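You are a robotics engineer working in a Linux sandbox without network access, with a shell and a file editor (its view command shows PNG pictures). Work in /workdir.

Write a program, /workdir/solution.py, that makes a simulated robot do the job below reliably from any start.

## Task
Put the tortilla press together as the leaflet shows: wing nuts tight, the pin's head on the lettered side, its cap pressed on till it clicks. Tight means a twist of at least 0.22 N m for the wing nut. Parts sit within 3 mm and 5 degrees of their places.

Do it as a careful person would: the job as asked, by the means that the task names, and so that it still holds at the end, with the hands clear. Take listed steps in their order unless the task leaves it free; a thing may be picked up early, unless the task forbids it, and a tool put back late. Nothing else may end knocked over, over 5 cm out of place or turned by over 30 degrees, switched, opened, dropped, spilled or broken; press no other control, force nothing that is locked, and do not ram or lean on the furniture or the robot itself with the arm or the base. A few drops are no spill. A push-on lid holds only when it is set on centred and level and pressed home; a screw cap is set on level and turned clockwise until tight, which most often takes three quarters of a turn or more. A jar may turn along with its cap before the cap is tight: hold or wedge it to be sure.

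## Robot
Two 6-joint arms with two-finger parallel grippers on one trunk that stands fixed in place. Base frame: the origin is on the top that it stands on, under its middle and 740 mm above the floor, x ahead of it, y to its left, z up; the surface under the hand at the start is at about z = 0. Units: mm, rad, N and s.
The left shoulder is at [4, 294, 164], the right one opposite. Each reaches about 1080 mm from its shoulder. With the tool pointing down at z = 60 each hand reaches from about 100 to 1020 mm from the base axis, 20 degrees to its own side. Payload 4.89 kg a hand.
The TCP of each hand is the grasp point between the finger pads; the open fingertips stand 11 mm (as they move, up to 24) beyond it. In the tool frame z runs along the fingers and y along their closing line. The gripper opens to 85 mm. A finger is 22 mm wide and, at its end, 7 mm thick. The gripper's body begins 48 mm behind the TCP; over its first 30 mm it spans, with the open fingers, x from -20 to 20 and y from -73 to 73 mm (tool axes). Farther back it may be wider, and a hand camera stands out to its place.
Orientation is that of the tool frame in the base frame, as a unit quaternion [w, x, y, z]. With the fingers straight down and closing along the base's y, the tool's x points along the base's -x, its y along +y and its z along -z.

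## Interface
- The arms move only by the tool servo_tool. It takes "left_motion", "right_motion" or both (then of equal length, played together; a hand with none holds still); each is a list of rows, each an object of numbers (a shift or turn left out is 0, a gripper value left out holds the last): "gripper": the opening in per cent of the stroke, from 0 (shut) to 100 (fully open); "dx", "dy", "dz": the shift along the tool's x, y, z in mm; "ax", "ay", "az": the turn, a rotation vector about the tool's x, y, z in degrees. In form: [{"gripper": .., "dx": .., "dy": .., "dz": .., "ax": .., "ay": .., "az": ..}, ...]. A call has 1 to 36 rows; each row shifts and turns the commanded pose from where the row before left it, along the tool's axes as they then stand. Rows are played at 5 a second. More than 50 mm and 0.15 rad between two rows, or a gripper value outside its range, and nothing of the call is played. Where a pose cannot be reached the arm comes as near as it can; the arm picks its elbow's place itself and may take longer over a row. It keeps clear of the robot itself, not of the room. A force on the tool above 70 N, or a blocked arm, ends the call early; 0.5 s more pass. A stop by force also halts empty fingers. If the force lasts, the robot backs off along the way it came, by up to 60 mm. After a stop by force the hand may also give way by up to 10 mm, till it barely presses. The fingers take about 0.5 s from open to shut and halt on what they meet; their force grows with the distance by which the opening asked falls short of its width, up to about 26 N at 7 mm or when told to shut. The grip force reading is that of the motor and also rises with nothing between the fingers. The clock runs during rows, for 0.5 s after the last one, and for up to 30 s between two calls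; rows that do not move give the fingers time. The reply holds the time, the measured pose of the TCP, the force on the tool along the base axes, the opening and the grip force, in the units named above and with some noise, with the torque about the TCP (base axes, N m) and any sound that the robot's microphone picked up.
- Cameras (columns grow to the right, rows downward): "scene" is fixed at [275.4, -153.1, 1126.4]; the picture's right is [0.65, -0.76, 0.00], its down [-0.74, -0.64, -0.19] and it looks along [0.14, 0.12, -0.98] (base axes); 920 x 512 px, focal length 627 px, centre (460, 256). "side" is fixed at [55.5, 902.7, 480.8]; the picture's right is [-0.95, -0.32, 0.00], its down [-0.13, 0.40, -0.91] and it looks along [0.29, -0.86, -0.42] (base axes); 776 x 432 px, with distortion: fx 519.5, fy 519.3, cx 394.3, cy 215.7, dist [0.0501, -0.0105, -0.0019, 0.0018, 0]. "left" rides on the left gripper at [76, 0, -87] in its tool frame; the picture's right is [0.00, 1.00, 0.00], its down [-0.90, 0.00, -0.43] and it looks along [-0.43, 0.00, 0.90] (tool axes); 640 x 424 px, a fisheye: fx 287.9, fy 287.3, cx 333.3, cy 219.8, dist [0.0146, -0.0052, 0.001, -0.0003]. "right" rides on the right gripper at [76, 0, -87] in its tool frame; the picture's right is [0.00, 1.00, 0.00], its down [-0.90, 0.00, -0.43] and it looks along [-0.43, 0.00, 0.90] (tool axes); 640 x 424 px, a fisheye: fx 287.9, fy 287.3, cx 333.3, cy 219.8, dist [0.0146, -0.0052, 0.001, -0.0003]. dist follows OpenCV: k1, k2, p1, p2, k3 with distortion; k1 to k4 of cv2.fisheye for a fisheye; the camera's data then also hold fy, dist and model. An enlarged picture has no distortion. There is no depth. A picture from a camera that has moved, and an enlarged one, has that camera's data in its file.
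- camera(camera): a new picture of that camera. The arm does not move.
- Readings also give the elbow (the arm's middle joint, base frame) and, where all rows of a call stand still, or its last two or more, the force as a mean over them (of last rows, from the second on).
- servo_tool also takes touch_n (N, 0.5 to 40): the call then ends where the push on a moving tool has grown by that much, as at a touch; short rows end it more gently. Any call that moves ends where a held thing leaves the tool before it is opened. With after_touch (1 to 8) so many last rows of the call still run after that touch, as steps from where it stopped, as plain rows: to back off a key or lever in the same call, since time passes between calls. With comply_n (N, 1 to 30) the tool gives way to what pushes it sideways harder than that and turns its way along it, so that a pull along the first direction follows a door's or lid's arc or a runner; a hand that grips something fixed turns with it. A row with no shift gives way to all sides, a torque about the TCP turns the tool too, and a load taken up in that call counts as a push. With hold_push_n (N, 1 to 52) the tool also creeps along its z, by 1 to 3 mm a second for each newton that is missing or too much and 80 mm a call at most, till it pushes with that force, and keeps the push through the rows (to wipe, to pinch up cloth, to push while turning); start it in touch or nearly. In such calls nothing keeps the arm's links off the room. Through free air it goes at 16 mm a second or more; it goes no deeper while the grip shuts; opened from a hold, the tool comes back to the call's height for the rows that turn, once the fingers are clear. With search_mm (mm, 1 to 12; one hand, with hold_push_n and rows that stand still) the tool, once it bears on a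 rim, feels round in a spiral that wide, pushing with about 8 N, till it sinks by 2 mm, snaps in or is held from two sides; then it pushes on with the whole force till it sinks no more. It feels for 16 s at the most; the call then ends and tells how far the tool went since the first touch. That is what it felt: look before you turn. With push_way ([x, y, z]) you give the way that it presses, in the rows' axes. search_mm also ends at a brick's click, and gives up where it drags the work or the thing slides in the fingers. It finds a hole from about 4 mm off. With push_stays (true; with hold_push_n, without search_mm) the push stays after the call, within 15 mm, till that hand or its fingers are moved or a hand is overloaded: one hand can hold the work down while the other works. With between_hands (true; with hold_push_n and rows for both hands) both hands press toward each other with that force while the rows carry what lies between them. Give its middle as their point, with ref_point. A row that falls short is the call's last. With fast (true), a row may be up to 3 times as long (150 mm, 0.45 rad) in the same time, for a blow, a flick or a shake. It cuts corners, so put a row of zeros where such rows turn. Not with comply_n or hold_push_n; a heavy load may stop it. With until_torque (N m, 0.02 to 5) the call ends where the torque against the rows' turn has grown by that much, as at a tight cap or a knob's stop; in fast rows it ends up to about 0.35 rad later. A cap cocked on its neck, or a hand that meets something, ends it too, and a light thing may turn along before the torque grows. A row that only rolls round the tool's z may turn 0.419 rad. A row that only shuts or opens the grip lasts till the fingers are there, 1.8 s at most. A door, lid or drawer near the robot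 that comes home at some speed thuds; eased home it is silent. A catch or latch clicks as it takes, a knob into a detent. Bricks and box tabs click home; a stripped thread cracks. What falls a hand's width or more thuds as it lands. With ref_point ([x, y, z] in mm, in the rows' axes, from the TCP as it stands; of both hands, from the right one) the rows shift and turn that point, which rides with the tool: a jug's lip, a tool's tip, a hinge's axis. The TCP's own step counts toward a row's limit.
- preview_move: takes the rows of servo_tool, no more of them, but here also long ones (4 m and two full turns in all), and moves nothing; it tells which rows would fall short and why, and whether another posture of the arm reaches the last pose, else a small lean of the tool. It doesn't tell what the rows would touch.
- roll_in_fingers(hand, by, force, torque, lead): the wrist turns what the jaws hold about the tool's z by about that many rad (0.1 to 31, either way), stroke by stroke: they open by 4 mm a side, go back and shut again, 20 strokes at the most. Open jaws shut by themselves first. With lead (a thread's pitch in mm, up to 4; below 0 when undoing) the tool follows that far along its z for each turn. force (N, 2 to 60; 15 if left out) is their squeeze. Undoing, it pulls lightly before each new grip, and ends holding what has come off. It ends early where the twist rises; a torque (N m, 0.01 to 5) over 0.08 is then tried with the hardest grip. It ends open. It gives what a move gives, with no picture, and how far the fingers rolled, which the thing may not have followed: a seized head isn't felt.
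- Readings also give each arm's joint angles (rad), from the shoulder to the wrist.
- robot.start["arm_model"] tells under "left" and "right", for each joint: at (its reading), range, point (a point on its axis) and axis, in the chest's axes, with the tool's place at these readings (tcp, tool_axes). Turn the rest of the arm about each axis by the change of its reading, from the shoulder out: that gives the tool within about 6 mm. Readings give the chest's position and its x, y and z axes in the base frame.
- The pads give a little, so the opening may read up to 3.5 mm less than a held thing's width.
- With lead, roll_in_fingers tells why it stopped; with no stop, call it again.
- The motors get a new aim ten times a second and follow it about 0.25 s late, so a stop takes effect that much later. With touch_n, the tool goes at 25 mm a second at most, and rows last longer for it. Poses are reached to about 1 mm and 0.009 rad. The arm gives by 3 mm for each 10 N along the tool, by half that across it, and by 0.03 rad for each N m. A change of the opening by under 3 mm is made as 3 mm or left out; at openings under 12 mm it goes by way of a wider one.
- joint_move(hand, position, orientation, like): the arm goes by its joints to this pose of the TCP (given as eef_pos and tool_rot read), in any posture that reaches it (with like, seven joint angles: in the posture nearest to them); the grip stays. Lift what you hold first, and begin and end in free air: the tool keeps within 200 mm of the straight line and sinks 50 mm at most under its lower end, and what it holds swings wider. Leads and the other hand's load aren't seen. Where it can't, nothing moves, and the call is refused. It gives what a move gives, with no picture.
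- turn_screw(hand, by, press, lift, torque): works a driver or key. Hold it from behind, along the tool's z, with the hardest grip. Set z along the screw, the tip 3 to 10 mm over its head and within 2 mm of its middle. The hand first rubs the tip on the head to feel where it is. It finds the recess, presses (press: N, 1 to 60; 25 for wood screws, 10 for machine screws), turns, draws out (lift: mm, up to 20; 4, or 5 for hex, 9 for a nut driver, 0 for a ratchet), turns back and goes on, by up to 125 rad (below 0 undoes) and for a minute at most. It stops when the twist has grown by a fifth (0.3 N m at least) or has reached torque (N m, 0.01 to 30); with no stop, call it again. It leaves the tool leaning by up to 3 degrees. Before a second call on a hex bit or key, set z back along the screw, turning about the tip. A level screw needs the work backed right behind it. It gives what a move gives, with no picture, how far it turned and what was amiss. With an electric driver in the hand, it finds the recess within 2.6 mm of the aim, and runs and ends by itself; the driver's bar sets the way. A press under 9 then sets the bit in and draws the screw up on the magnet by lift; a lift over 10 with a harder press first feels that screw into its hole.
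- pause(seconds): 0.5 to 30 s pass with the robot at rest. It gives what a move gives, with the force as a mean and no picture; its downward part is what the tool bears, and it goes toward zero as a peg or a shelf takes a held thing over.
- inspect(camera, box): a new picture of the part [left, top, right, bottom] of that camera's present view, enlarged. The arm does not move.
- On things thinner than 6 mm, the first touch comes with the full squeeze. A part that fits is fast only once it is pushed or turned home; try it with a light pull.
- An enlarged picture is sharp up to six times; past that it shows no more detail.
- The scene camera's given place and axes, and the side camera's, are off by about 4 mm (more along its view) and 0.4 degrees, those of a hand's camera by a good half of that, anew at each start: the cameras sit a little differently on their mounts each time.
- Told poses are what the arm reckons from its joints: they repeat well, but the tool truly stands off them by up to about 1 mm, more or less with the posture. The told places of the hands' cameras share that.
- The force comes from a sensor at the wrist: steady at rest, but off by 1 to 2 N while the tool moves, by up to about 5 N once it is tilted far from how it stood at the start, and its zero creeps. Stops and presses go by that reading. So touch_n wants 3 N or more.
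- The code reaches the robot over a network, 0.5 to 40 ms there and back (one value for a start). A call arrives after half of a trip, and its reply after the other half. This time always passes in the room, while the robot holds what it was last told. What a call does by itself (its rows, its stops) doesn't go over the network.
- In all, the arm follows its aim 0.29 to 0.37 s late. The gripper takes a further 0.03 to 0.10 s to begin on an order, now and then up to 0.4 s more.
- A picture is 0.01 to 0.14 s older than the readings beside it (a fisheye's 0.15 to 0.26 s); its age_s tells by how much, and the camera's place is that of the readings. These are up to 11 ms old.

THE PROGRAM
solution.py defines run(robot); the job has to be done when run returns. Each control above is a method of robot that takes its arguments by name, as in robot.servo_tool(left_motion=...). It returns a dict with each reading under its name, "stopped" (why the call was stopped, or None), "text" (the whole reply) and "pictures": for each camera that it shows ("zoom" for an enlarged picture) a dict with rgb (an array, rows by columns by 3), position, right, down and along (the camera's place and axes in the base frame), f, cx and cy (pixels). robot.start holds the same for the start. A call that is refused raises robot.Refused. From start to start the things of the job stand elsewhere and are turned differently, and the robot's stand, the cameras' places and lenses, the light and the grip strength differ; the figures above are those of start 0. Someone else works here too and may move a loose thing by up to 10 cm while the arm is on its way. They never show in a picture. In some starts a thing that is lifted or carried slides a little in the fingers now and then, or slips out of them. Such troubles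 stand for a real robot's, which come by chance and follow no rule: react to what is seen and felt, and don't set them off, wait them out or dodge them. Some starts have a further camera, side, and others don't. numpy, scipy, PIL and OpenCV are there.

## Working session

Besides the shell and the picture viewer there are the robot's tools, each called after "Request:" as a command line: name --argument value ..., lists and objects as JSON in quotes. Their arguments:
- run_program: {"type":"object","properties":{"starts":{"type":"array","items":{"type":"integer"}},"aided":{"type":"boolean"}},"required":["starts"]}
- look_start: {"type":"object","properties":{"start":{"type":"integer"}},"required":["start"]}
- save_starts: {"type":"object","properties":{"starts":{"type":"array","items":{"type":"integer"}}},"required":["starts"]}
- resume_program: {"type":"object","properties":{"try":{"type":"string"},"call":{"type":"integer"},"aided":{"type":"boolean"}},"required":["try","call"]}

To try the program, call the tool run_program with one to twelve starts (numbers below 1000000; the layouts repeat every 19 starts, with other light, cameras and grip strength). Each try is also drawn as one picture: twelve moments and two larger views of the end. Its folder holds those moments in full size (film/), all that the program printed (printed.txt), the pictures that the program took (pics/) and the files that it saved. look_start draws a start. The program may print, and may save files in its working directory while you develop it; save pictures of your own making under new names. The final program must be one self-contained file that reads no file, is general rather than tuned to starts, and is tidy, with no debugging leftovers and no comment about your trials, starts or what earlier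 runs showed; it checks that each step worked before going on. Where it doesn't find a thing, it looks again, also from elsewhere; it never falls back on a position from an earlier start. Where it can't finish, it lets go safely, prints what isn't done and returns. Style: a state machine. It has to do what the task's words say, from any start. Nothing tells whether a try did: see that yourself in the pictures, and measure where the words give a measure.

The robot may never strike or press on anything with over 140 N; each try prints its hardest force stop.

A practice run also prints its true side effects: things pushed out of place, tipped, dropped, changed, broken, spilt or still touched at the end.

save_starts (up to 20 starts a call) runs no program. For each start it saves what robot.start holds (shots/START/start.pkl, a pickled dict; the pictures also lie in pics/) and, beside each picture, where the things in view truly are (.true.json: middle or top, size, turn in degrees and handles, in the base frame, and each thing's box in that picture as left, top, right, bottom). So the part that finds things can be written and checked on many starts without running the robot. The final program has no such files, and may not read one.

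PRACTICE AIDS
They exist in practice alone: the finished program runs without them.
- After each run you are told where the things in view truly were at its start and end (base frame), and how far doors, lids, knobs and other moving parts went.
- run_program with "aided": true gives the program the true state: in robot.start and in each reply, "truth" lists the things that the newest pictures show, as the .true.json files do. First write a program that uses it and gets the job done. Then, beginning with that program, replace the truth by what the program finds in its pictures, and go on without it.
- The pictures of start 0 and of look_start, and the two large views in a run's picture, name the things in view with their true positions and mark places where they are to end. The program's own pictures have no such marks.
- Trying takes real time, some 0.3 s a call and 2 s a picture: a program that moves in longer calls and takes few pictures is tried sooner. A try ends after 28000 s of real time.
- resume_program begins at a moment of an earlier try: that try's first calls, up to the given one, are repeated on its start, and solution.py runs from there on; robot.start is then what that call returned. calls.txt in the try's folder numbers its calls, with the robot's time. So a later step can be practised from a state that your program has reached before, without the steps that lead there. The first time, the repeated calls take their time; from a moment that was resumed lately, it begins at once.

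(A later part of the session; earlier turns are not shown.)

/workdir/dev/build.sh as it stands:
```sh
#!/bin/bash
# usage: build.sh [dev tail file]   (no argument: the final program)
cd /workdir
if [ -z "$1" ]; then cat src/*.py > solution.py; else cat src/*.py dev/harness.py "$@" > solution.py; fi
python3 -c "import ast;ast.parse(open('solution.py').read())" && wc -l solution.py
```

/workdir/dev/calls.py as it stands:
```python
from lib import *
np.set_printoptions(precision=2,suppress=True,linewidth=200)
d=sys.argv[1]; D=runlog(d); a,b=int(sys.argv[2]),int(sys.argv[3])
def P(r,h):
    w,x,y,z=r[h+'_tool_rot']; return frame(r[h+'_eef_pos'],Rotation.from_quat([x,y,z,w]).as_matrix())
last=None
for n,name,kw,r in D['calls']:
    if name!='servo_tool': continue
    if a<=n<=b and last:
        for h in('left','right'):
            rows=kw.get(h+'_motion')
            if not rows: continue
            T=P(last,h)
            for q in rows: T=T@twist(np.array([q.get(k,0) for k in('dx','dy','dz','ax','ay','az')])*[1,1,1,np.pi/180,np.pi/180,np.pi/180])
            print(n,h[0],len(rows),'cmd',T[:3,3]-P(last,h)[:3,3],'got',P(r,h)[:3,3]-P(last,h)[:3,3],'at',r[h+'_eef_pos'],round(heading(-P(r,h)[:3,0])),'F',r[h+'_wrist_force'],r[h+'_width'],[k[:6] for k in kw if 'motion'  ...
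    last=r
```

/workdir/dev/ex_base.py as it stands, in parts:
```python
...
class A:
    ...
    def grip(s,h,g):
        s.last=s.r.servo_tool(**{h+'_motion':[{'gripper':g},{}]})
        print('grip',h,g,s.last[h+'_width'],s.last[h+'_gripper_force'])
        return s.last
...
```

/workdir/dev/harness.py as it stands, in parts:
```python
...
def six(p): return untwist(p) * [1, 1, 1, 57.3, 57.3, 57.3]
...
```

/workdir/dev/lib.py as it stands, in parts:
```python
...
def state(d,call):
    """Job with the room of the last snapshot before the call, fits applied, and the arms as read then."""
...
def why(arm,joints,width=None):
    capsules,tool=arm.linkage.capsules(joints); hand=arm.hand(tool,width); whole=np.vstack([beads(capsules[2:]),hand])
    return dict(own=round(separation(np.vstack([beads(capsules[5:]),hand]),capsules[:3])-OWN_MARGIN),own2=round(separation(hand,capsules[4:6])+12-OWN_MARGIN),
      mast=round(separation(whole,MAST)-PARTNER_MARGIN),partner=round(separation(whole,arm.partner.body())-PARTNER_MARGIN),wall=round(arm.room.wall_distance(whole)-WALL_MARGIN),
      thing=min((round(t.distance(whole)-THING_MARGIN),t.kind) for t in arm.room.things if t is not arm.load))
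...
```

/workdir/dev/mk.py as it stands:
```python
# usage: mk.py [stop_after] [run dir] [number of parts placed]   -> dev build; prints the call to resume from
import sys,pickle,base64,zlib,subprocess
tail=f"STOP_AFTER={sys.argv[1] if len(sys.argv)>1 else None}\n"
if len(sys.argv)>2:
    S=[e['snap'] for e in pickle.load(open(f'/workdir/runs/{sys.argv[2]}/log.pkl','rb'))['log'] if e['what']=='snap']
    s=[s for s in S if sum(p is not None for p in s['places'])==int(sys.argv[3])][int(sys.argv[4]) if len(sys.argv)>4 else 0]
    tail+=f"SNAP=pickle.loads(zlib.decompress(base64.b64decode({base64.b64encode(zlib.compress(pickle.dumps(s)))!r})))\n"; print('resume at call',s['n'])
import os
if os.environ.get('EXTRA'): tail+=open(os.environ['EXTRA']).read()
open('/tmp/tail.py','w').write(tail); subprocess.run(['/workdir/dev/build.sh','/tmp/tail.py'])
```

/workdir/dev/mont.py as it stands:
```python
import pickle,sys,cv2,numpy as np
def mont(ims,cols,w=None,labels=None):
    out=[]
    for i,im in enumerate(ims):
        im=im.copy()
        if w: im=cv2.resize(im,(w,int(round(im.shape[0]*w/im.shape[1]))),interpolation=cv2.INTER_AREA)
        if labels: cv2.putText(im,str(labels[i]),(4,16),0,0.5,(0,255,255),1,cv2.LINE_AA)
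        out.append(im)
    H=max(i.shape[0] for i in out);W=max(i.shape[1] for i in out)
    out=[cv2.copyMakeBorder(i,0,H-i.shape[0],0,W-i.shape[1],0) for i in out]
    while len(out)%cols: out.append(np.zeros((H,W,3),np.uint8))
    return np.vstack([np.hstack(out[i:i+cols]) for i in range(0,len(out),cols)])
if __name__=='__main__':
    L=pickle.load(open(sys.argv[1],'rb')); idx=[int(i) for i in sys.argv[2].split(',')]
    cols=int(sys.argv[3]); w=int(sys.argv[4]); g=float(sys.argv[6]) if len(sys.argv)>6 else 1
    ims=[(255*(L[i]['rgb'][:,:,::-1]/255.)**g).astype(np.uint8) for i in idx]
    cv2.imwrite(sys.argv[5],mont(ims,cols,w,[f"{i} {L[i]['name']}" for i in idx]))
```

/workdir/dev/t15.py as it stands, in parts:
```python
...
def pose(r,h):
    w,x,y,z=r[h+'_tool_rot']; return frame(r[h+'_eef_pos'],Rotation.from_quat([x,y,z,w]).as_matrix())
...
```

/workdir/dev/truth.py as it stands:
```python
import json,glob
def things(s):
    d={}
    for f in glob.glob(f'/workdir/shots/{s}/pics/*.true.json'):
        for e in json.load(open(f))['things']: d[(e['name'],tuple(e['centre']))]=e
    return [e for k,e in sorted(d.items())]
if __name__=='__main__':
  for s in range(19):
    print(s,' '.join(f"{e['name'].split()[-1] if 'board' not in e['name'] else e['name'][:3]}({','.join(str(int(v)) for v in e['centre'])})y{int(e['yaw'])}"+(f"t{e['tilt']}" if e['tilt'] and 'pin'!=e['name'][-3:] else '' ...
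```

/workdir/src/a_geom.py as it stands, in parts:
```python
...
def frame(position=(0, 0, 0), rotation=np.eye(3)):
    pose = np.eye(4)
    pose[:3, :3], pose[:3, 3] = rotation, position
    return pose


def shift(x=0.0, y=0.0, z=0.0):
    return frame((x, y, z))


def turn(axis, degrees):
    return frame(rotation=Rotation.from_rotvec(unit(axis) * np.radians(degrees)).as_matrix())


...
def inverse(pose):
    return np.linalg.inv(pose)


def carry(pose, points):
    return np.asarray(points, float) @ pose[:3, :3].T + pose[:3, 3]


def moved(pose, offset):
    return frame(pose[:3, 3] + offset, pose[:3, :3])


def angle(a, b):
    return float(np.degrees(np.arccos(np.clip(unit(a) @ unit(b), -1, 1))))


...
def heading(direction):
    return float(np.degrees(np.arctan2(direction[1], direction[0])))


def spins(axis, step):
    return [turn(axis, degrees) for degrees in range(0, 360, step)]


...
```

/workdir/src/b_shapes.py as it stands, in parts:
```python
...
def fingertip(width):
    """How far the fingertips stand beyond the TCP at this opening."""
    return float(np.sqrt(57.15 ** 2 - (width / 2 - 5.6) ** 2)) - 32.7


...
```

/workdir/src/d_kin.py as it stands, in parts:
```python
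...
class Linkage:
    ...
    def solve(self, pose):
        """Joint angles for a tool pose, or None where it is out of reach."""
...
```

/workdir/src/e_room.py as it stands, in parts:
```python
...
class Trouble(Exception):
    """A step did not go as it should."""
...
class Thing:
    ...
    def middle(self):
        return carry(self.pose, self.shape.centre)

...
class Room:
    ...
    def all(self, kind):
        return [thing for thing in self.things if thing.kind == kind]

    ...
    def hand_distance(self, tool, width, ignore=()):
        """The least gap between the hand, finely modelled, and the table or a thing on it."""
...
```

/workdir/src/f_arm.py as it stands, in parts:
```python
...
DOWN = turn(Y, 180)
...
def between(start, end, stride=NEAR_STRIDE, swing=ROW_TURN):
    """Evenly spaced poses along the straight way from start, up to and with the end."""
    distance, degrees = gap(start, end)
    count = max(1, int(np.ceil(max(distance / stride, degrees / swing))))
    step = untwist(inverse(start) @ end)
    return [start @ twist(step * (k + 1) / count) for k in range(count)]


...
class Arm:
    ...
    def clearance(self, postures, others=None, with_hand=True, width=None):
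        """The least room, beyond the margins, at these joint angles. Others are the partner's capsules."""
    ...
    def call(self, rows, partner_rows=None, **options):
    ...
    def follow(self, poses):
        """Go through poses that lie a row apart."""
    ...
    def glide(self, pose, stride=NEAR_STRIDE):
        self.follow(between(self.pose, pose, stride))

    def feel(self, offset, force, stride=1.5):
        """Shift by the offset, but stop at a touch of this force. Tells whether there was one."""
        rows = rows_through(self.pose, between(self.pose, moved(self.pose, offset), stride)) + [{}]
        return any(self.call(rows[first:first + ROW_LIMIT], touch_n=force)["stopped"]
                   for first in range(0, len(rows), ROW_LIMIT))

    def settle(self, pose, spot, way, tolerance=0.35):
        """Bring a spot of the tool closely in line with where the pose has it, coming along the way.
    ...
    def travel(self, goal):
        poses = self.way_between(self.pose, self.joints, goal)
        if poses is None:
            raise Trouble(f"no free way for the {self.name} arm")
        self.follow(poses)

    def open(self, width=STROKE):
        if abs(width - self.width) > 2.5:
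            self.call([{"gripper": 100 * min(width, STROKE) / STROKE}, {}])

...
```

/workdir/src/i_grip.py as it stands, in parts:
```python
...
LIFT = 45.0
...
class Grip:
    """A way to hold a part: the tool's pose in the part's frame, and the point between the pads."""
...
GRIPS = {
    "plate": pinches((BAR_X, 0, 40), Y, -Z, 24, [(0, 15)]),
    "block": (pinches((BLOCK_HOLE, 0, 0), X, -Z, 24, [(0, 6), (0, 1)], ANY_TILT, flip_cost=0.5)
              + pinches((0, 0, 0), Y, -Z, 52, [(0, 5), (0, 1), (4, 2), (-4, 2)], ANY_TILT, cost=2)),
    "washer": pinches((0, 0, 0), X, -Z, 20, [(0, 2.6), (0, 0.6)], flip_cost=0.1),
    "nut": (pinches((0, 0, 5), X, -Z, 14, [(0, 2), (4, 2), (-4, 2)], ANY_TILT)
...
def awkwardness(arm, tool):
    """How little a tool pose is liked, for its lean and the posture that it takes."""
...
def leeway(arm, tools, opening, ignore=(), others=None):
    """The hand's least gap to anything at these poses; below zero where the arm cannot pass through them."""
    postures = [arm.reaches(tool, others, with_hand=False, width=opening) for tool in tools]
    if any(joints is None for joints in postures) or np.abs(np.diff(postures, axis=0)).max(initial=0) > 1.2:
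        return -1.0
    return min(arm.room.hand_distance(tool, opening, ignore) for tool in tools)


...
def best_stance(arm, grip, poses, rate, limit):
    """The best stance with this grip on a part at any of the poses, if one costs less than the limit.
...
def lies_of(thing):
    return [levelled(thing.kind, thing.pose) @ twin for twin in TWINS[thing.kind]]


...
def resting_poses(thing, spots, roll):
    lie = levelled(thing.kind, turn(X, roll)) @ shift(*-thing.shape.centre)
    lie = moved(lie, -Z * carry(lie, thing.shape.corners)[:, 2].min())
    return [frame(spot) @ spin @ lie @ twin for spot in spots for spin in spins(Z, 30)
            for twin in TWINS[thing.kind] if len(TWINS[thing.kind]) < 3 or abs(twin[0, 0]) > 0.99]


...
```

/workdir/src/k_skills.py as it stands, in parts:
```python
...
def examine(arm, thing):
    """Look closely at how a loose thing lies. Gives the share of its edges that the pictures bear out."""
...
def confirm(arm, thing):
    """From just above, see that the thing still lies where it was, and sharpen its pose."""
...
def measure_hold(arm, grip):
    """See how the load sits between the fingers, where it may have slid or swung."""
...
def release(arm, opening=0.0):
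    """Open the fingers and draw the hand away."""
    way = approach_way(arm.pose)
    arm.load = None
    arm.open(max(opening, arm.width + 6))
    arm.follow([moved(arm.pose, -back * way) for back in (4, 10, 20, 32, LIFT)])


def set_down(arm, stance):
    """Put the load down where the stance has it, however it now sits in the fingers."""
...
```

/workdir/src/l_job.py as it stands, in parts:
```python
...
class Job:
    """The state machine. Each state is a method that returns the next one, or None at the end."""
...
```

```bash
cd /workdir; cut -c1-200 runs/020_start0/trace.txt | tail -n +4; cd dev; python3 calls.py 020_start0 55 100 | cut -c1-200
```

```text
choose call 27 t=29 cpu=22 mem=294 
[array([170.,   0.,   0.]), array([ 520., -375.,    0.]), array([195.,  75.,   0.]), array([220., -50.,   0.])]
   [30] row 17 (right hand): the force on the tool changed by as mu 
TOUCH 0 tip z -0.36 round 0.01 box 0.02 [0.6 0.  1. ] 20.5
   [33] row 16 (right hand): the force on the tool changed by as mu 
TOUCH 25 tip z 4.36 round 2.05 box 4.6 [1.7 0.1 1. ] 20.5
   [36] row 16 (right hand): the force on the tool changed by as mu 
TOUCH -25 tip z 4.41 round 2.06 box 4.64 [-0.7  0.3  2.4] 20.5
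   [39] row 17 (right hand): the force on the tool changed by as mu 
TOUCH 45 tip z 7.42 round 2.78 box 7.77 [ 3.3 -0.5 -0.7] 20.5
   examine washer q=0.95 moved [-0.8  0.8 -1.2 -1.6 -4.7 -1.6] pics [43, 45] 
WASHER [ 379.71 -182.63   18.14] 0.8006433141770224
   confirm washer q=0.94 moved [ 0.   0.2  0.  -0.   0.  -0.2] pics [48] 
   measure_hold washer q=0.94 moved [-0.1  0.1 -0.1  0.2 -0.4  0. ] pics [55] 
HELD 19.2 [   0.54   -0.05   22.35 -179.78    0.05    0.34] tip 24.309845640906623
   measure_hold washer q=0.95 moved [-0.1  0.  -0.1  0.2 -0.7  0. ] pics [57] 
HELD2 19.2 [   0.43   -0.1    22.4  -179.62    0.08    1.38]
   [59] row 20 (right hand): the force on the tool changed by as mu 
   examine washer q=0.96 moved [ 0.4 -0.  -1.1  1.5  1.1  1.4] pics [65, 67] 
WASHER [ 519.27 -375.      0.48] 1.8910818282734319
   confirm washer q=0.95 moved [-0.3 -0.3  0.  -0.   0.   0.4] pics [70] 
   [74] row 1 (right hand): the force on the tool passed its limit  
TROUBLE the fingers did not close on the washer
   examine washer q=0.86 moved [-0.8 -4.3 -1.1 -6.6  2.3 -1.8] pics [79, 81] 
WASHER [ 518.21 -379.57   -0.08] 7.04466294221428
   confirm washer q=0.95 moved [-0.4  0.1 -0.  -0.  -0.  -0.4] pics [84] 
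   [87] row 19 (right hand): the force on the tool changed by as mu 
TROUBLE the fingers did not close on the washer
   examine washer q=0.96 moved [  1.6   4.2  -1.    0.   -1.3 -90.3] pics [94, 96] 
WASHER [ 519.44 -375.25   -0.04] 1.1608523295743187
   confirm washer q=0.95 moved [-0.7  0.  -0.  -0.   0.   0.2] pics [99] 
   [102] row 18 (right hand): the force on the tool changed by as mu 
TROUBLE the fingers did not close on the washer
   examine washer q=0.95 moved [  0.3   0.8  -0.7   1.7  -0.8 -90.7] pics [109, 111] 
WASHER [ 519.02 -374.4     0.29] 1.6290766769798204
   confirm washer q=0.95 moved [-0.4  0.1 -0.  -0.   0.  -0.1] pics [114] 
   [119] row 18 (right hand): the force on the tool changed by as mu 
TROUBLE the fingers did not close on the washer
   examine washer q=0.72 moved [  0.7  -2.5  -1.3   9.8  -1.  -46.1] pics [126, 128] 
WASHER [ 518.62 -374.29    1.  ] 0.009916557391601554
   confirm washer q=0.95 moved [ 0.4 -2.6 -0.  -0.   0.  -0.2] pics [131] 
   [134] row 18 (right hand): the force on the tool changed by as mu 
TROUBLE the fingers did not close on the washer
end t 240.4 calls 138
56 r 9 cmd [ 140.   -191.9    86.78] got [ 139.7 -192.5   85.9] at [519.7, -375.6, 171.8] 0 F [0.6, 0.5, 0.6] 19.2 []  
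58 r 6 cmd [   0.73    0.7  -123.4 ] got [   0.4    0.8 -123.1] at [520.1, -374.8, 48.7] 0 F [0.6, -0.4, 1.4] 19.2 []  
59 r 20 cmd [  0.   -0.  -27.3] got [  0.1  -0.1 -24.7] at [520.2, -374.9, 24.0] 0 F [0.6, 0.1, 1.6] 19.2 ['touch_']  STOP
60 r 4 cmd [0.  0.  0.5] got [0. 0. 0.] at [520.2, -374.9, 24.0] 0 F [0.3, 0.5, 1.1] 19.2 []  
61 r 2 cmd [0. 0. 0.] got [ 0.   0.  -0.1] at [520.2, -374.9, 23.9] 0 F [0.6, 0.2, 1.1] 28.5 [] [32.94117647058823] 
62 r 8 cmd [ 0.  0. 45.] got [-0.3  0.1 45.6] at [519.9, -374.8, 69.5] 0 F [0.6, 0.1, 0.3] 28.5 []  
63 r 2 cmd [0. 0. 0.] got [ 0.   0.  -0.1] at [519.9, -374.8, 69.4] 0 F [0.6, -0.3, 0.0] 84.9 [] [100.0] 
64 r 5 cmd [75.83 -0.19  5.2 ] got [75.9 -0.3  5. ] at [595.8, -375.1, 74.4] 0 F [0.1, -0.3, 0.4] 84.9 []  
66 r 5 cmd [-72.71   0.11 -17.24] got [-72.    0.1 -17.4] at [523.8, -375.0, 57.0] 0 F [1.4, 0.0, 1.1] 84.9 []  
68 r 2 cmd [0. 0. 0.] got [ 0.1  0.  -0.1] at [523.9, -375.0, 56.9] 0 F [1.5, -0.1, 0.7] 44.3 [] [51.76470588235294] 
69 r 5 cmd [-4.63  0.   12.78] got [-4.8 -0.3 13.2] at [519.1, -375.3, 70.1] -15 F [0.8, 0.2, -0.1] 44.3 []  
71 r 2 cmd [0. 0. 0.] got [0. 0. 0.] at [519.1, -375.3, 70.1] -15 F [1.1, -0.2, -0.2] 27.3 [] [31.764705882352942] 
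72 r 5 cmd [ -0.1   -0.01 -23.42] got [  0.    0.1 -23.8] at [519.1, -375.2, 46.3] -15 F [0.4, 0.4, 0.8] 27.3 []  
73 r 18 cmd [ -0.     0.   -24.62] got [ -0.4   0.6 -22.9] at [518.7, -374.6, 23.4] -15 F [0.3, 0.3, 2.9] 27.3 ['touch_']  
74 r 3 cmd [0. 0. 0.] got [ 0.3 -0.1  2.3] at [519.0, -374.7, 25.7] -15 F [1.1, 0.5, 2.0] 0.0 [] [0] STOP
75 r 2 cmd [0. 0. 0.] got [ 0.  -0.2  0.3] at [519.0, -374.9, 26.0] -15 F [0.2, -0.2, 3.5] 5.9 [] [7.0588235294117645] 
76 r 8 cmd [ 0.    0.01 45.  ] got [ 0.1  0.4 44.2] at [519.1, -374.5, 70.2] -15 F [0.3, 0.2, 0.1] 5.9 []  
77 r 2 cmd [0. 0. 0.] got [0.  0.1 0. ] at [519.1, -374.4, 70.2] -15 F [0.2, 0.2, 0.1] 84.9 [] [100.0] 
78 r 5 cmd [ 65.71 -38.91   3.8 ] got [ 65.7 -38.9   4. ] at [584.8, -413.3, 74.2] -30 F [-0.6, 0.4, 0.9] 84.9 []  
80 r 5 cmd [-62.89  36.31 -17.64] got [-63.1  36.7 -17. ] at [521.7, -376.6, 57.2] -30 F [0.9, -0.1, -0.1] 84.9 []  
82 r 2 cmd [0. 0. 0.] got [ 0.   0.  -0.1] at [521.7, -376.6, 57.1] -30 F [0.8, 0.2, -0.3] 44.3 [] [51.76470588235294] 
83 r 5 cmd [-3.49 -2.97 12.58] got [-3.7 -3.  12.3] at [518.0, -379.6, 69.4] -15 F [0.8, 0.4, 0.2] 44.3 []  
85 r 2 cmd [0. 0. 0.] got [ 0.   0.  -0.1] at [518.0, -379.6, 69.3] -15 F [0.5, 0.8, 0.2] 34.4 [] [40.0] 
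86 r 5 cmd [ -0.2    0.15 -22.62] got [  0.1   0.2 -22. ] at [518.1, -379.4, 47.3] -15 F [1.1, -0.1, 1.5] 34.4 []  
87 r 19 cmd [  0.    -0.   -25.62] got [  0.3  -0.2 -24.4] at [518.4, -379.6, 22.9] -15 F [0.7, 0.1, 1.7] 34.4 ['touch_']  STOP
88 r 4 cmd [ 0.  -0.   0.5] got [0. 0. 0.] at [518.4, -379.6, 22.9] -15 F [0.5, 0.0, 1.5] 34.4 []  
89 r 3 cmd [0. 0. 0.] got [0.  0.2 2.8] at [518.4, -379.4, 25.7] -15 F [-1.1, 0.4, 6.8] 0.0 [] [0] 
90 r 2 cmd [0. 0. 0.] got [-0.1  0.   0.4] at [518.3, -379.4, 26.1] -15 F [0.2, 0.2, 0.6] 5.9 [] [7.0588235294117645] 
91 r 8 cmd [-0.   -0.01 45.  ] got [ 0.   0.  42.3] at [518.3, -379.4, 68.4] -15 F [0.6, 0.5, 0.1] 5.9 []  
92 r 2 cmd [0. 0. 0.] got [ 0.   0.  -0.1] at [518.3, -379.4, 68.3] -15 F [0.4, 0.2, -0.1] 85.2 [] [100.0] 
93 r 5 cmd [ 65.32 -38.06   5.7 ] got [ 65.2 -38.5   5.7] at [583.5, -417.9, 74.0] -30 F [0.2, 0.7, 0.5] 85.2 []  
95 r 5 cmd [-62.79  36.76 -17.44] got [-62.4  37.  -17.2] at [521.1, -380.9, 56.8] -30 F [0.6, 0.4, 0.8] 85.2 []  
97 r 2 cmd [0. 0. 0.] got [0. 0. 0.] at [521.1, -380.9, 56.8] -30 F [0.6, 0.4, 0.4] 44.0 [] [51.76470588235294] 
98 r 5 cmd [-1.66  5.65 12.88] got [-2.2  5.4 12.9] at [518.9, -375.5, 69.7] -15 F [0.3, 0.3, 0.0] 44.0 []  
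100 r 2 cmd [0. 0. 0.] got [ 0.1  0.1 -0.1] at [519.0, -375.4, 69.6] -15 F [0.5, 0.1, 0.3] 27.3 [] [31.764705882352942] 
```

```bash
cd /workdir; cat > dev/ex4.py <<'E'

def _choose(self):
    arm = self.arms[1]
    w = min(self.room.all('washer'), key=lambda t: -t.middle[1]); w.pose = frame((519, -375, 1)); self.thing = w; self.place = self.places[3]
    spot = np.array([519, -375, 0.]); grip = GRIPS['washer'][1]
    for k, (op, steps, opt) in enumerate([(27, (21, 18), {}), (24, (20.5, 17.5, 14), {}), (27, (21, 18, 15, 0), {}), (27, (21, 18), dict(hold_push_n=4)), (27, (17,), {}), (27, (21, 18, 15, 0), {}), (27, (21, 17, 0), {})]):
        try:
            arm.open(); examine(arm, w); print('WASHER', k, w.middle, angle(w.pose[:3, 2], Z))
            w.pose = frame((*w.middle[:2], 1))
            st = best_stance(arm, grip, lies_of(w), lambda a, g, t: (0, op), 60)
            arm.open(44); arm.travel(moved(st.tool, 45 * Z)); spin = inverse(w.pose) @ st.part; confirm(arm, w)
            tool = w.pose @ spin @ grip.tool
            arm.open(op); arm.settle(moved(tool, 12 * Z), (0, 0, 15), -Z, 0.6)
            arm.feel(-16 * Z, 3.5)
            print('  down', arm.pose[2, 3] - fingertip(arm.width), arm.force, arm.width)
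            for s in steps:
                r = arm.call([{'gripper': s / .85}, {}], **opt); print('  step', s, arm.width, r['right_gripper_force'], round(arm.pose[2, 3] - fingertip(arm.width), 2), arm.force)
            if arm.width < 15: raise Trouble('missed')
            arm.load, arm.hold, arm.held_width = w, inverse(arm.pose) @ w.pose @ spin, arm.width
            arm.follow(between(arm.pose, moved(arm.pose, 10 * Z), 3) + [moved(arm.pose, b * Z) for b in (20, 32, LIFT)])
            measure_hold(arm, grip); print('HELD', arm.width, six(arm.hold), 'tip', fingertip(arm.width))
            goals = resting_poses(w, [spot + (10 * (k % 2), 0, 0)], 0)
            put = best_stance(arm, grip, goals, lambda a, g, t: (0, 28), 60)
            arm.travel(moved(put.tool, (0, 150, 200))); measure_hold(arm, grip); print('HELD2', arm.width, six(arm.hold))
            set_down(arm, put)
        except Trouble as e:
            print('TROUBLE', e)
            if w not in self.room.things: self.room.things.append(w)
            release(arm, 28); w.pose = frame((*spot[:2], 1))
    raise Enough
Job.choose = _choose
E
EXTRA=dev/ex4.py python3 dev/mk.py None 020_start0 0
```

```text
2459 solution.py
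resume at call 27
```

Request:
resume_program --try "020_start0" --call 62

```text
start 0: the program ran to its end; ended at 292 s after 117 calls; force stops 0; side effects: none; picture: runs/021_start0/film.png
truly, at the start (base frame, mm): press base middle [386.0, 58.0, 56.0], turned -91.0 degrees; top plate middle [398.0, 358.0, 38.0], turned -93.0 degrees; press lever middle [248.0, 334.0, 22.0], turned -89.0 degrees; lever pin middle [379.0, -308.0, 21.0], turned -86.0 degrees; bearing block middle [246.0, -227.0, 22.0], turned 107.0 degrees; washer middle [380.0, -182.0, 19.0], turned 4.0 degrees; bearing block middle [479.0, -267.0, 22.0], turned 74.0 degrees; washer middle [384.0, -242.0, 19.0], turned 4.0 degrees; pin cap middle [374.0, -402.0, 9.0], turned -112.0 degrees; wing nut middle [279.0, -132.0, 10.0], turned -170.0 degrees; wing nut middle [192.0, -144.0, 10.0], turned 58.0 degrees; press leaflet middle [628.0, 52.0, 133.0], turned -89.0 degrees; fittings board middle [364.0, -244.0, 11.0], turned -86.0 degrees
truly, at the end (base frame, mm): press base middle [386.0, 58.0, 56.0], turned -91.0 degrees; top plate middle [398.0, 358.0, 38.0], turned -93.0 degrees; press lever middle [248.0, 334.0, 22.0], turned -89.0 degrees; lever pin middle [379.0, -308.0, 21.0], turned -86.0 degrees; bearing block middle [246.0, -227.0, 22.0], turned 107.0 degrees; washer middle [519.0, -379.0, 1.0], turned -28.0 degrees; bearing block middle [479.0, -267.0, 22.0], turned 74.0 degrees; washer middle [384.0, -242.0, 19.0], turned 4.0 degrees; pin cap middle [374.0, -402.0, 9.0], turned -112.0 degrees; wing nut middle [279.0, -132.0, 10.0], turned -170.0 degrees; wing nut middle [192.0, -144.0, 10.0], turned 58.0 degrees; fittings board middle [364.0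, -244.0, 11.0], turned -86.0 degrees; press leaflet middle [628.0, 52.0, 133.0], turned -89.0 degrees; plate board middle [387.0, 373.0, 5.0], turned -89.0 degrees
end t 292.1 calls 144
```

```bash
cd /workdir; cut -c1-150 runs/021_start0/trace.txt | grep -v "confirm\|examine"
```

```text
choose call 27 t=122 cpu=1 mem=100 
WASHER 0 [ 519.6  -374.97   -0.1 ] 1.4716828714619994
   [38] row 11 (right hand): the force on the tool changed by as mu 
  down -0.3802085538750859 [0.4 0.2 2.3] 27.3
  step 21 22.0 0.1 -0.39 [0.31 0.43 2.77]
  step 18 18.0 0.3 0.95 [-0.11  0.11  4.11]
   measure_hold washer q=0.21 moved [ 3.9  0.1 -0.3 10.   4.  -0.4] pics [42] the washer does not sit in the fingers as it should
TROUBLE the washer does not sit in the fingers as it should
WASHER 1 [ 518.53 -375.19   -0.69] 2.033821248212449
   [55] row 11 (right hand): the force on the tool changed by as mu 
  down -0.5126966443241372 [0.6 0.  1.5] 23.6
  step 20.5 20.8 0.3 -0.55 [0.26 0.46 1.47]
  step 17.5 16.7 0.4 1.32 [-0.29  0.75  4.76]
  step 14 12.7 0.4 1.55 [-0.81  0.85  6.29]
TROUBLE missed
WASHER 2 [ 518.52 -375.48   -0.41] 1.5858398609515436
   [72] row 11 (right hand): the force on the tool changed by as mu 
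  down -0.22208049868884316 [0.7 0.2 1.8] 26.7
  step 21 19.5 0.7 -0.2 [0.43 0.45 2.8 ]
  step 18 17.1 0.1 1.13 [-0.19  0.74  5.86]
  step 15 14.9 1.0 1.38 [ 0.57 -0.96  6.7 ]
  step 0 0.0 15.5 1.43 [-0.36  0.09  6.71]
TROUBLE missed
WASHER 3 [ 518.76 -376.53    0.33] 4.234766649728917
   [89] row 12 (right hand): the force on the tool changed by as mu 
  down -0.3586642345803597 [0.9 0.2 1.7] 27.6
  step 21 21.7 0.4 -0.41 [-0.1   0.59  3.32]
  step 18 16.7 0.8 1.32 [-0.77  0.48  5.91]
   measure_hold washer q=0.20 moved [ 4.1 -0.   0.3 -0.  -4.  -0. ] pics [93] the washer does not sit in the fingers as it should
TROUBLE the washer does not sit in the fingers as it should
WASHER 4 [ 518.93 -376.18    0.27] 3.4063206283334933
   [106] row 11 (right hand): the force on the tool changed by as mu 
  down -0.15866423458036039 [0.7 0.5 2.3] 27.6
  step 17 15.5 1.7 1.39 [-0.07  0.95  5.59]
   measure_hold washer q=0.20 moved [-0.   0.2 -4.  10.   0.  -0. ] pics [109] the washer does not sit in the fingers as it should
TROUBLE the washer does not sit in the fingers as it should
WASHER 5 [ 519.06 -375.97   -0.13] 7.512228823766754
   [122] row 11 (right hand): the force on the tool changed by as mu 
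  down -0.42208049868884245 [0.4 0.2 1.9] 26.7
  step 21 20.8 0.2 -0.45 [-0.02 -0.2   2.05]
  step 18 18.0 0.3 0.75 [-0.11  0.14  4.1 ]
  step 15 14.9 1.3 1.48 [-0.65  0.11  7.71]
  step 0 0.0 2.2 1.53 [-0.67  0.06  7.6 ]
TROUBLE missed
WASHER 6 [ 519.11 -377.14   -0.21] 1.3070846161496683
   [139] row 11 (right hand): the force on the tool changed by as mu 
  down -0.32208049868884103 [0.2 0.4 2.2] 26.7
  step 21 20.8 0.2 -0.35 [ 0.2  -0.02  1.97]
  step 17 17.1 0.4 1.03 [-0.42 -0.14  4.21]
  step 0 0.0 15.4 1.33 [-0.15  0.15  5.79]
TROUBLE missed
end t 292.1 calls 144
```

```bash
cd /workdir; cat > dev/ex4.py <<'E'

def _choose(self):
    arm = self.arms[1]
    w = min(self.room.all('washer'), key=lambda t: -t.middle[1]); w.pose = frame((519, -375, 1)); self.thing = w; self.place = self.places[3]
    spot = np.array([519, -375, 0.]); grip = GRIPS['washer'][1]
    for k, (op, h, steps, opt) in enumerate([(24, .4, (20.5, 17.5, 14), {}), (24, .7, (20.5, 17.5), {}), (24, .4, (0,), {}), (24, -4, (20.5, 17.5, 14), {}), (24, 0.2, (17,), {}), (24, -7, (20.5, 17.5, 14), {})]):
        try:
            arm.open(); examine(arm, w); print('WASHER', k, w.middle, angle(w.pose[:3, 2], Z))
            w.pose = frame((*w.middle[:2], 1))
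            st = best_stance(arm, grip, lies_of(w), lambda a, g, t: (0, op), 60)
            arm.open(44); arm.travel(moved(st.tool, 45 * Z)); spin = inverse(w.pose) @ st.part; confirm(arm, w)
            tool = w.pose @ spin @ grip.tool
            arm.open(op); arm.settle(moved(tool, 12 * Z), (0, 0, 15), -Z, 0.6)
            arm.feel(-16 * Z, 3.5)
            z0 = arm.pose[2, 3] - fingertip(arm.width); print('  down', z0, arm.force, arm.width, angle(arm.pose[:3, 2], -Z))
            want = z0 + h + fingertip(20); bias = 0
            if h < 0: arm.glide(moved(arm.pose, h * Z), 1.5)
            for _ in range(6 if h > 0 else 0):
                aim = moved(arm.pose, (want + bias - arm.pose[2, 3]) * Z)
                arm.follow([moved(aim, 4 * Z), moved(aim, 4 * Z), moved(aim, 1.5 * Z), aim])
                err = arm.pose[2, 3] - want; print('   err', round(err, 2), arm.force)
                if abs(err) < .16: break
                bias -= .7 * err
            for s in steps:
                r = arm.call([{'gripper': s / .85}, {}], **opt); print('  step', s, arm.width, r['right_gripper_force'], round(arm.pose[2, 3] - fingertip(arm.width), 2), arm.force)
            if arm.width < 15: raise Trouble('missed')
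            arm.load, arm.hold, arm.held_width = w, inverse(arm.pose) @ w.pose @ spin, arm.width
            arm.follow(between(arm.pose, moved(arm.pose, 10 * Z), 3) + [moved(arm.pose, b * Z) for b in (20, 32, LIFT)])
            measure_hold(arm, grip); print('HELD', arm.width, six(arm.hold), 'tip', fingertip(arm.width))
            goals = resting_poses(w, [spot + (10 * (k % 2), 0, 0)], 0)
            put = best_stance(arm, grip, goals, lambda a, g, t: (0, 28), 60)
            arm.travel(moved(put.tool, (0, 150, 200))); measure_hold(arm, grip); print('HELD2', arm.width, six(arm.hold))
            set_down(arm, put)
        except Trouble as e:
            print('TROUBLE', e)
            if w not in self.room.things: self.room.things.append(w)
            release(arm, 28); w.pose = frame((*spot[:2], 1))
    raise Enough
Job.choose = _choose
E
EXTRA=dev/ex4.py python3 dev/mk.py None 020_start0 0
```

```text
2467 solution.py
resume at call 27
```

Request:
resume_program --try "020_start0" --call 62

```text
start 0: the program ran to its end; ended at 302 s after 119 calls; force stops 0; side effects: none; picture: runs/022_start0/film.png
truly, at the start (base frame, mm): press base middle [386.0, 58.0, 56.0], turned -91.0 degrees; top plate middle [398.0, 358.0, 38.0], turned -93.0 degrees; press lever middle [248.0, 334.0, 22.0], turned -89.0 degrees; lever pin middle [379.0, -308.0, 21.0], turned -86.0 degrees; bearing block middle [246.0, -227.0, 22.0], turned 107.0 degrees; washer middle [380.0, -182.0, 19.0], turned 4.0 degrees; bearing block middle [479.0, -267.0, 22.0], turned 74.0 degrees; washer middle [384.0, -242.0, 19.0], turned 4.0 degrees; pin cap middle [374.0, -402.0, 9.0], turned -112.0 degrees; wing nut middle [279.0, -132.0, 10.0], turned -170.0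 degrees; wing nut middle [192.0, -144.0, 10.0], turned 58.0 degrees; press leaflet middle [628.0, 52.0, 133.0], turned -89.0 degrees; fittings board middle [364.0, -244.0, 11.0], turned -86.0 degrees
truly, at the end (base frame, mm): press base middle [386.0, 58.0, 56.0], turned -91.0 degrees; top plate middle [398.0, 358.0, 38.0], turned -93.0 degrees; press lever middle [248.0, 334.0, 22.0], turned -89.0 degrees; lever pin middle [379.0, -308.0, 21.0], turned -86.0 degrees; bearing block middle [246.0, -227.0, 22.0], turned 107.0 degrees; washer middle [521.0, -373.0, 1.0], turned -17.0 degrees; bearing block middle [479.0, -267.0, 22.0], turned 74.0 degrees; washer middle [384.0, -242.0, 19.0], turned 4.0 degrees; pin cap middle [374.0, -402.0, 9.0], turned -112.0 degrees; wing nut middle [279.0, -132.0, 10.0], turned -170.0 degrees; wing nut middle [192.0, -144.0, 10.0], turned 58.0 degrees; fittings board middle [364.0, -244.0, 11.0], turned -86.0 degrees; press leaflet middle [628.0, 52.0, 133.0], turned -89.0 degrees; plate board middle [387.0, 373.0, 5.0], turned -89.0 degrees
end t 302.3 calls 146
```

```bash
cd /workdir; cut -c1-150 runs/022_start0/trace.txt | grep -v "confirm\|examine"
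```

```text
choose call 27 t=122 cpu=0 mem=101 
WASHER 0 [ 519.32 -374.98    0.64] 2.1476815969397496
   [39] row 11 (right hand): the force on the tool changed by as mu 
  down -0.3617829177343559 [0.3 0.3 1.9] 24.5 0.0
   err 0.28 [0.2  0.8  0.52]
   err -0.62 [0.39 0.22 0.91]
   err 0.78 [0.34 0.35 0.46]
   err -0.52 [0.16 0.14 1.12]
   err -0.22 [0.45 0.13 0.76]
   err 0.08 [0.5  0.19 0.49]
  step 20.5 20.5 0.2 0.14 [0.5  0.13 0.57]
  step 17.5 17.7 0.1 1.24 [-0.02  0.4   2.78]
  step 14 12.4 0.6 1.45 [ 0.82 -0.34  3.72]
TROUBLE missed
WASHER 1 [ 519.49 -375.67   -0.48] 2.1937936027867053
   [62] row 11 (right hand): the force on the tool changed by as mu 
  down -0.4961266284946504 [0.5 0.6 1.7] 23.9 0.11461989274283732
   err 0.22 [0.4  0.5  0.73]
   err -0.58 [0.28 0.42 0.79]
   err 0.52 [0.88 0.51 0.8 ]
   err -0.18 [0.73 0.08 1.14]
   err 0.02 [0.8  0.51 0.71]
  step 20.5 20.1 0.1 0.22 [0.85 0.47 0.81]
  step 17.5 17.1 0.1 1.13 [0.53 0.29 2.9 ]
   measure_hold washer q=0.21 moved [ 3.9  0.1 -0.2 10.   4.  -0.4] pics [71] the washer does not sit in the fingers as it should
TROUBLE the washer does not sit in the fingers as it should
WASHER 2 [ 519.52 -375.6     0.25] 1.6324713287759982
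   [86] row 11 (right hand): the force on the tool changed by as mu 
  down -0.2961266284946511 [0.5 0.3 1.5] 23.9 0.34365253031309284
   err 0.42 [0.58 0.27 1.06]
   err -0.38 [0.6  0.19 1.02]
   err -0.18 [0.6  0.52 1.44]
   err -0.18 [0.46 0.53 1.04]
   err 0.12 [0.62 0.48 1.05]
  step 0 0.0 16.0 1.53 [-0.07  0.76  4.13]
TROUBLE missed
WASHER 3 [ 520.84 -371.55    0.38] 0.7633344725592739
   [105] row 11 (right hand): the force on the tool changed by as mu 
  down -0.3961266284946525 [ 0.8 -0.2  1.6] 23.9 0.11455114869089739
  step 20.5 20.1 2.1 -0.48 [-2.88  0.45 12.96]
  step 17.5 18.3 4.1 0.26 [-2.26  0.84 13.65]
  step 14 13.6 2.1 1.36 [-3.31  0.61 16.47]
TROUBLE missed
WASHER 4 [ 521.01 -371.5     0.54] 0.6237434948397769
   [122] row 11 (right hand): the force on the tool changed by as mu 
  down -0.1617829177343566 [0.9 0.4 1.5] 24.5 0.3242782705251937
   err -0.12 [0.71 0.21 0.74]
  step 17 15.5 0.8 1.19 [-0.55 -0.02  4.47]
   measure_hold washer q=0.20 moved [  5.4   0.2  -2.3   9.9 -19.9   1.8] pics [126] the washer does not sit in the fingers as it should
TROUBLE the washer does not sit in the fingers as it should
WASHER 5 [ 520.9  -371.81   -0.41] 1.5188555281802965
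   [140] row 12 (right hand): the force on the tool changed by as mu 
  down -0.2961266284946511 [ 0.7 -0.3  1.5] 23.9 0.2563312562130316
   [142] row 2 (right hand): the held thing left the tool; the comma 
  step 20.5 20.5 0.1 1.34 [-4.56 -0.24 21.42]
  step 17.5 17.7 0.0 1.44 [ 0.34 -0.12  1.23]
  step 14 12.4 0.1 1.65 [0.4  0.3  1.59]
TROUBLE missed
end t 302.3 calls 146
```

```bash
cd /workdir; cat > dev/ex4.py <<'E'

def _choose(self):
    arm = self.arms[1]
    w = min(self.room.all('washer'), key=lambda t: -t.middle[1]); w.pose = frame((519, -375, 1)); self.thing = w; self.place = self.places[3]
    spot = np.array([519, -375, 0.])
    for k, (pitch, s, steps) in enumerate([(60, 2, (20.5, 17.5)), (60, 0.5, (20.5, 17.5)), (45, 1, (20.5, 17.5)), (64, 3, (20.5, 17.5)), (30, .5, (20.5, 17.5)), (60, 1.5, (20.5, 17.5, 14, 0))]):
        try:
            arm.open(); examine(arm, w); print('WASHER', k, w.middle, angle(w.pose[:3, 2], Z))
            w.pose = frame((*w.middle[:2], 1))
            local = shift(s, 0, -1) @ DOWN @ turn(Y, pitch) @ shift(11, 0, -fingertip(20))
            if k == 0: print(local[:3], carry(local, [(-11, 0, fingertip(20)), (11, 0, fingertip(20)), (76, 0, -87)]))
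            if carry(local, (11, 0, fingertip(20)))[2] < -1.5:
                local = shift(-s, 0, -1) @ DOWN @ turn(Y, -pitch) @ shift(11, 0, -fingertip(20))
            print(carry(local, [(-11, 0, fingertip(20)), (11, 0, fingertip(20)), (76, 0, -87), (0, 0, 0)]).tolist())
            grip = Grip(local, (0, 0, 0), 20, 0)
            st = best_stance(arm, grip, [w.pose @ t for t in spins(Z, 15)], lambda a, g, t: (0 if leeway(a, [moved(t, 1.5 * Z), moved(t, 45 * Z)], 24, [w]) > 0 else np.inf, 24), 60)
            arm.open(44); arm.travel(moved(st.tool, 45 * Z)); spin = inverse(w.pose) @ st.part; confirm(arm, w)
            tool = w.pose @ spin @ grip.tool
            arm.open(26); arm.settle(moved(tool, 8 * Z), (-11, 0, 24), -Z, 0.4)
            arm.feel(-12 * Z, 3.5)
            corner = lambda: carry(arm.pose, (-11, 0, fingertip(arm.width))) - w.middle + Z
            print('  down', corner(), arm.force, arm.width, angle(arm.pose[:3, 2], -Z), heading(arm.pose[:3, 2]), 'roll', arm.pose[2, 1] * 57.3)
            for g in steps:
                r = arm.call([{'gripper': g / .85}, {}]); print('  step', g, arm.width, r['right_gripper_force'], corner(), arm.force)
            if arm.width < 15: raise Trouble('missed')
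            arm.load, arm.hold, arm.held_width = w, inverse(arm.pose) @ w.pose @ spin, arm.width
            arm.follow(between(arm.pose, moved(arm.pose, 10 * Z), 3) + [moved(arm.pose, b * Z) for b in (20, 32, LIFT)])
            measure_hold(arm, grip); print('HELD', arm.width, six(arm.hold), 'tip', fingertip(arm.width))
            arm.glide(moved(arm.pose, 100 * Z), 30); measure_hold(arm, grip); print('HELD2', arm.width, six(arm.hold))
            arm.glide(moved(tool, 5 * Z), 30); release(arm, 28)
        except Trouble as e:
            print('TROUBLE', e)
            if w not in self.room.things: self.room.things.append(w)
            release(arm, 28); w.pose = frame((*spot[:2], 1))
    raise Enough
Job.choose = _choose
E
EXTRA=dev/ex4.py python3 dev/mk.py None 020_start0 0; cd dev; python3 - <<'E'
from lib import *
for pitch in (60,-60):
    local = shift(2, 0, -1) @ DOWN @ turn(Y, pitch) @ shift(11, 0, -fingertip(20))
    print(carry(local, [(-11, 0, fingertip(20)), (11, 0, fingertip(20)), (76, 0, -87), (0, 0, 0)]))
E
```

```text
2464 solution.py
resume at call 27
[[  2.     0.    -1.  ]
 [ -9.     0.    18.05]
 [ 54.87   0.   129.98]
 [ 17.53   0.    20.67]]
[[   2.      0.     -1.  ]
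 [  -9.      0.    -20.05]
 [-137.87    0.    -20.7 ]
 [ -24.53    0.      1.61]]
```

```bash
cd /workdir; sed -i 's/local = shift(s, 0, -1)/local = shift(-s, 0, -1)/' dev/ex4.py; sed -i '/if k == 0: print(local/d;/print(carry(local, \[(-11/d' dev/ex4.py; EXTRA=dev/ex4.py python3 dev/mk.py None 020_start0 0
```

```text
2462 solution.py
resume at call 27
```

Request:
resume_program --try "020_start0" --call 62

```text
start 0: the program ran to its end; ended at 129 s after 6 calls; force stops 0; side effects: none; picture: runs/023_start0/film.png
truly, at the start (base frame, mm): press base middle [386.0, 58.0, 56.0], turned -91.0 degrees; top plate middle [398.0, 358.0, 38.0], turned -93.0 degrees; press lever middle [248.0, 334.0, 22.0], turned -89.0 degrees; lever pin middle [379.0, -308.0, 21.0], turned -86.0 degrees; bearing block middle [246.0, -227.0, 22.0], turned 107.0 degrees; washer middle [380.0, -182.0, 19.0], turned 4.0 degrees; bearing block middle [479.0, -267.0, 22.0], turned 74.0 degrees; washer middle [384.0, -242.0, 19.0], turned 4.0 degrees; pin cap middle [374.0, -402.0, 9.0], turned -112.0 degrees; wing nut middle [279.0, -132.0, 10.0], turned -170.0 degrees; wing nut middle [192.0, -144.0, 10.0], turned 58.0 degrees; press leaflet middle [628.0, 52.0, 133.0], turned -89.0 degrees; fittings board middle [364.0, -244.0, 11.0], turned -86.0 degrees
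truly, at the end (base frame, mm): press base middle [386.0, 58.0, 56.0], turned -91.0 degrees; top plate middle [398.0, 358.0, 38.0], turned -93.0 degrees; press lever middle [248.0, 334.0, 22.0], turned -89.0 degrees; lever pin middle [379.0, -308.0, 21.0], turned -86.0 degrees; bearing block middle [246.0, -227.0, 22.0], turned 107.0 degrees; washer middle [520.0, -375.0, 1.0], turned -17.0 degrees; bearing block middle [479.0, -267.0, 22.0], turned 74.0 degrees; washer middle [384.0, -242.0, 19.0], turned 4.0 degrees; pin cap middle [374.0, -402.0, 9.0], turned -112.0 degrees; wing nut middle [279.0, -132.0, 10.0], turned -170.0 degrees; wing nut middle [192.0, -144.0, 10.0], turned 58.0 degrees; fittings board middle [364.0, -244.0, 11.0], turned -86.0 degrees; press leaflet middle [628.0, 52.0, 133.0], turned -89.0 degrees; plate board middle [387.0, 373.0, 5.0], turned -89.0 degrees
Traceback (most recent call last):
end t 129.1 calls 33
```

```bash
cd /workdir; cut -c1-150 runs/023_start0/trace.txt | grep -v "examine"
```

```text
choose call 27 t=122 cpu=0 mem=101 
WASHER 0 [ 519.6  -374.98   -0.11] 1.4084362734434914
Traceback (most recent call last):
  File "solution.py", line 2422, in run_job
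    try: job.run()
         ~~~~~~~^^
  File "solution.py", line 1956, in run
    state = state()
  File "solution.py", line 2413, in g
    r = f()
  File "solution.py", line 2443, in _choose
    arm.open(44); arm.travel(moved(st.tool, 45 * Z)); spin = inverse(w.pose) @ st.part; confirm(arm, w)
                                   ^^^^^^^
AttributeError: 'NoneType' object has no attribute 'tool'
end t 129.1 calls 33
```

```bash
cd /workdir/dev; python3 - <<'E'
from lib import *
job=state('020_start0',62); arm=job.arms[1]
w = min(job.room.all('washer'), key=lambda t: -t.middle[1]); w.pose = frame((519, -375, 1))
for pitch in (45,55,60):
    local = shift(-2, 0, -1) @ DOWN @ turn(Y, pitch) @ shift(11, 0, -fingertip(20))
    for t in spins(Z,30):
        tool=moved(w.pose@t@local,1.5*Z); j=arm.linkage.solve(tool)
        print(pitch,round(heading(tool[:3,2])),None if j is None else (round(awkwardness(arm,tool),1),round(arm.clearance([j],None,False,24)),round(job.room.hand_distance(tool,24,[w]),1),why(arm,j,24)))
E
```

```text
45 180 (np.float64(1.3), -6, 3.7, {'own': 260, 'own2': 53, 'mast': 160, 'partner': 431, 'wall': -6, 'thing': (-37, 'washer')})
45 -150 (np.float64(1.4), 19, 3.7, {'own': 258, 'own2': 36, 'mast': 155, 'partner': 417, 'wall': 19, 'thing': (-37, 'washer')})
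45 -120 (np.float64(1.7), -4, 3.7, {'own': 244, 'own2': 5, 'mast': 153, 'partner': 384, 'wall': 79, 'thing': (-36, 'washer')})
45 -90 (np.float64(2.1), 3, 3.7, {'own': 201, 'own2': 6, 'mast': 153, 'partner': 356, 'wall': 88, 'thing': (-36, 'washer')})
45 -60 (np.float64(2.3), 14, 3.7, {'own': 142, 'own2': 36, 'mast': 153, 'partner': 364, 'wall': 87, 'thing': (-36, 'washer')})
45 -30 (np.float64(2.6), 21, 3.7, {'own': 90, 'own2': 52, 'mast': 155, 'partner': 416, 'wall': 72, 'thing': (-36, 'washer')})
45 0 (np.float64(2.8), 35, 3.7, {'own': 43, 'own2': 58, 'mast': 173, 'partner': 436, 'wall': 36, 'thing': (-36, 'washer')})
45 30 (np.float64(2.3), 2, 3.7, {'own': 43, 'own2': 58, 'mast': 199, 'partner': 452, 'wall': 2, 'thing': (-36, 'washer')})
45 60 (np.float64(2.1), -39, 3.7, {'own': 108, 'own2': 58, 'mast': 204, 'partner': 456, 'wall': -39, 'thing': (-37, 'washer')})
45 90 (np.float64(1.7), -81, 3.7, {'own': 190, 'own2': 58, 'mast': 196, 'partner': 450, 'wall': -81, 'thing': (-37, 'washer')})
45 120 (np.float64(1.4), -80, 3.7, {'own': 239, 'own2': 58, 'mast': 183, 'partner': 442, 'wall': -80, 'thing': (-37, 'washer')})
45 150 (np.float64(1.3), -34, 3.7, {'own': 257, 'own2': 56, 'mast': 170, 'partner': 435, 'wall': -34, 'thing': (-37, 'washer')})
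55 180 (np.float64(2.0), -39, 3.6, {'own': 261, 'own2': 53, 'mast': 160, 'partner': 432, 'wall': -39, 'thing': (-14, 'washer')})
55 -150 (np.float64(2.1), -9, 3.6, {'own': 260, 'own2': 35, 'mast': 154, 'partner': 418, 'wall': -9, 'thing': (-14, 'washer')})
55 -120 (np.float64(2.5), -37, 3.6, {'own': 253, 'own2': -3, 'mast': 153, 'partner': 389, 'wall': 72, 'thing': (-37, 'leaflet')})
55 -90 (np.float64(3.2), -12, 3.3, {'own': 211, 'own2': -12, 'mast': 154, 'partner': 351, 'wall': 106, 'thing': (-20, 'block')})
55 -60 (np.float64(3.5), 2, -4.6, {'own': 147, 'own2': 22, 'mast': 154, 'partner': 363, 'wall': 112, 'thing': (-28, 'block')})
55 -30 (np.float64(3.3), -18, 3.6, {'own': 79, 'own2': 48, 'mast': 153, 'partner': 416, 'wall': 103, 'thing': (-22, 'pin')})
55 0 (np.float64(3.5), -8, 3.6, {'own': 9, 'own2': 58, 'mast': 177, 'partner': 438, 'wall': -8, 'thing': (-14, 'washer')})
55 30 None
55 60 (np.float64(3.3), -55, 3.6, {'own': 103, 'own2': 58, 'mast': 215, 'partner': 464, 'wall': -55, 'thing': (-14, 'washer')})
55 90 (np.float64(2.6), -111, 3.6, {'own': 201, 'own2': 58, 'mast': 202, 'partner': 454, 'wall': -111, 'thing': (-14, 'washer')})
55 120 (np.float64(2.1), -109, 3.6, {'own': 250, 'own2': 58, 'mast': 186, 'partner': 443, 'wall': -109, 'thing': (-14, 'washer')})
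55 150 (np.float64(2.0), -52, 3.6, {'own': 261, 'own2': 55, 'mast': 171, 'partner': 435, 'wall': -52, 'thing': (-14, 'washer')})
60 180 (np.float64(2.3), -53, 3.5, {'own': 261, 'own2': 53, 'mast': 160, 'partner': 432, 'wall': -53, 'thing': (-14, 'washer')})
60 -150 (np.float64(2.4), -21, 3.5, {'own': 261, 'own2': 35, 'mast': 154, 'partner': 419, 'wall': -21, 'thing': (-14, 'washer')})
60 -120 (np.float64(2.9), -53, 3.5, {'own': 257, 'own2': -5, 'mast': 153, 'partner': 393, 'wall': 65, 'thing': (-53, 'leaflet')})
60 -90 (np.float64(3.9), -21, 2.4, {'own': 216, 'own2': -21, 'mast': 154, 'partner': 349, 'wall': 115, 'thing': (-21, 'block')})
60 -60 (np.float64(4.2), 0, -5.3, {'own': 152, 'own2': 12, 'mast': 155, 'partner': 365, 'wall': 127, 'thing': (-33, 'block')})
60 -30 (np.float64(3.8), -41, 0.7, {'own': 68, 'own2': 46, 'mast': 153, 'partner': 416, 'wall': 110, 'thing': (-41, 'block')})
60 0 None
60 30 None
60 60 (np.float64(3.9), -63, 3.5, {'own': 104, 'own2': 58, 'mast': 219, 'partner': 467, 'wall': -63, 'thing': (-14, 'washer')})
60 90 (np.float64(3.0), -125, 3.5, {'own': 207, 'own2': 58, 'mast': 205, 'partner': 456, 'wall': -125, 'thing': (-14, 'washer')})
60 120 (np.float64(2.5), -122, 3.5, {'own': 254, 'own2': 58, 'mast': 187, 'partner': 444, 'wall': -122, 'thing': (-14, 'washer')})
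60 150 (np.float64(2.3), -61, 3.5, {'own': 261, 'own2': 55, 'mast': 171, 'partner': 436, 'wall': -61, 'thing': (-14, 'washer')})
```

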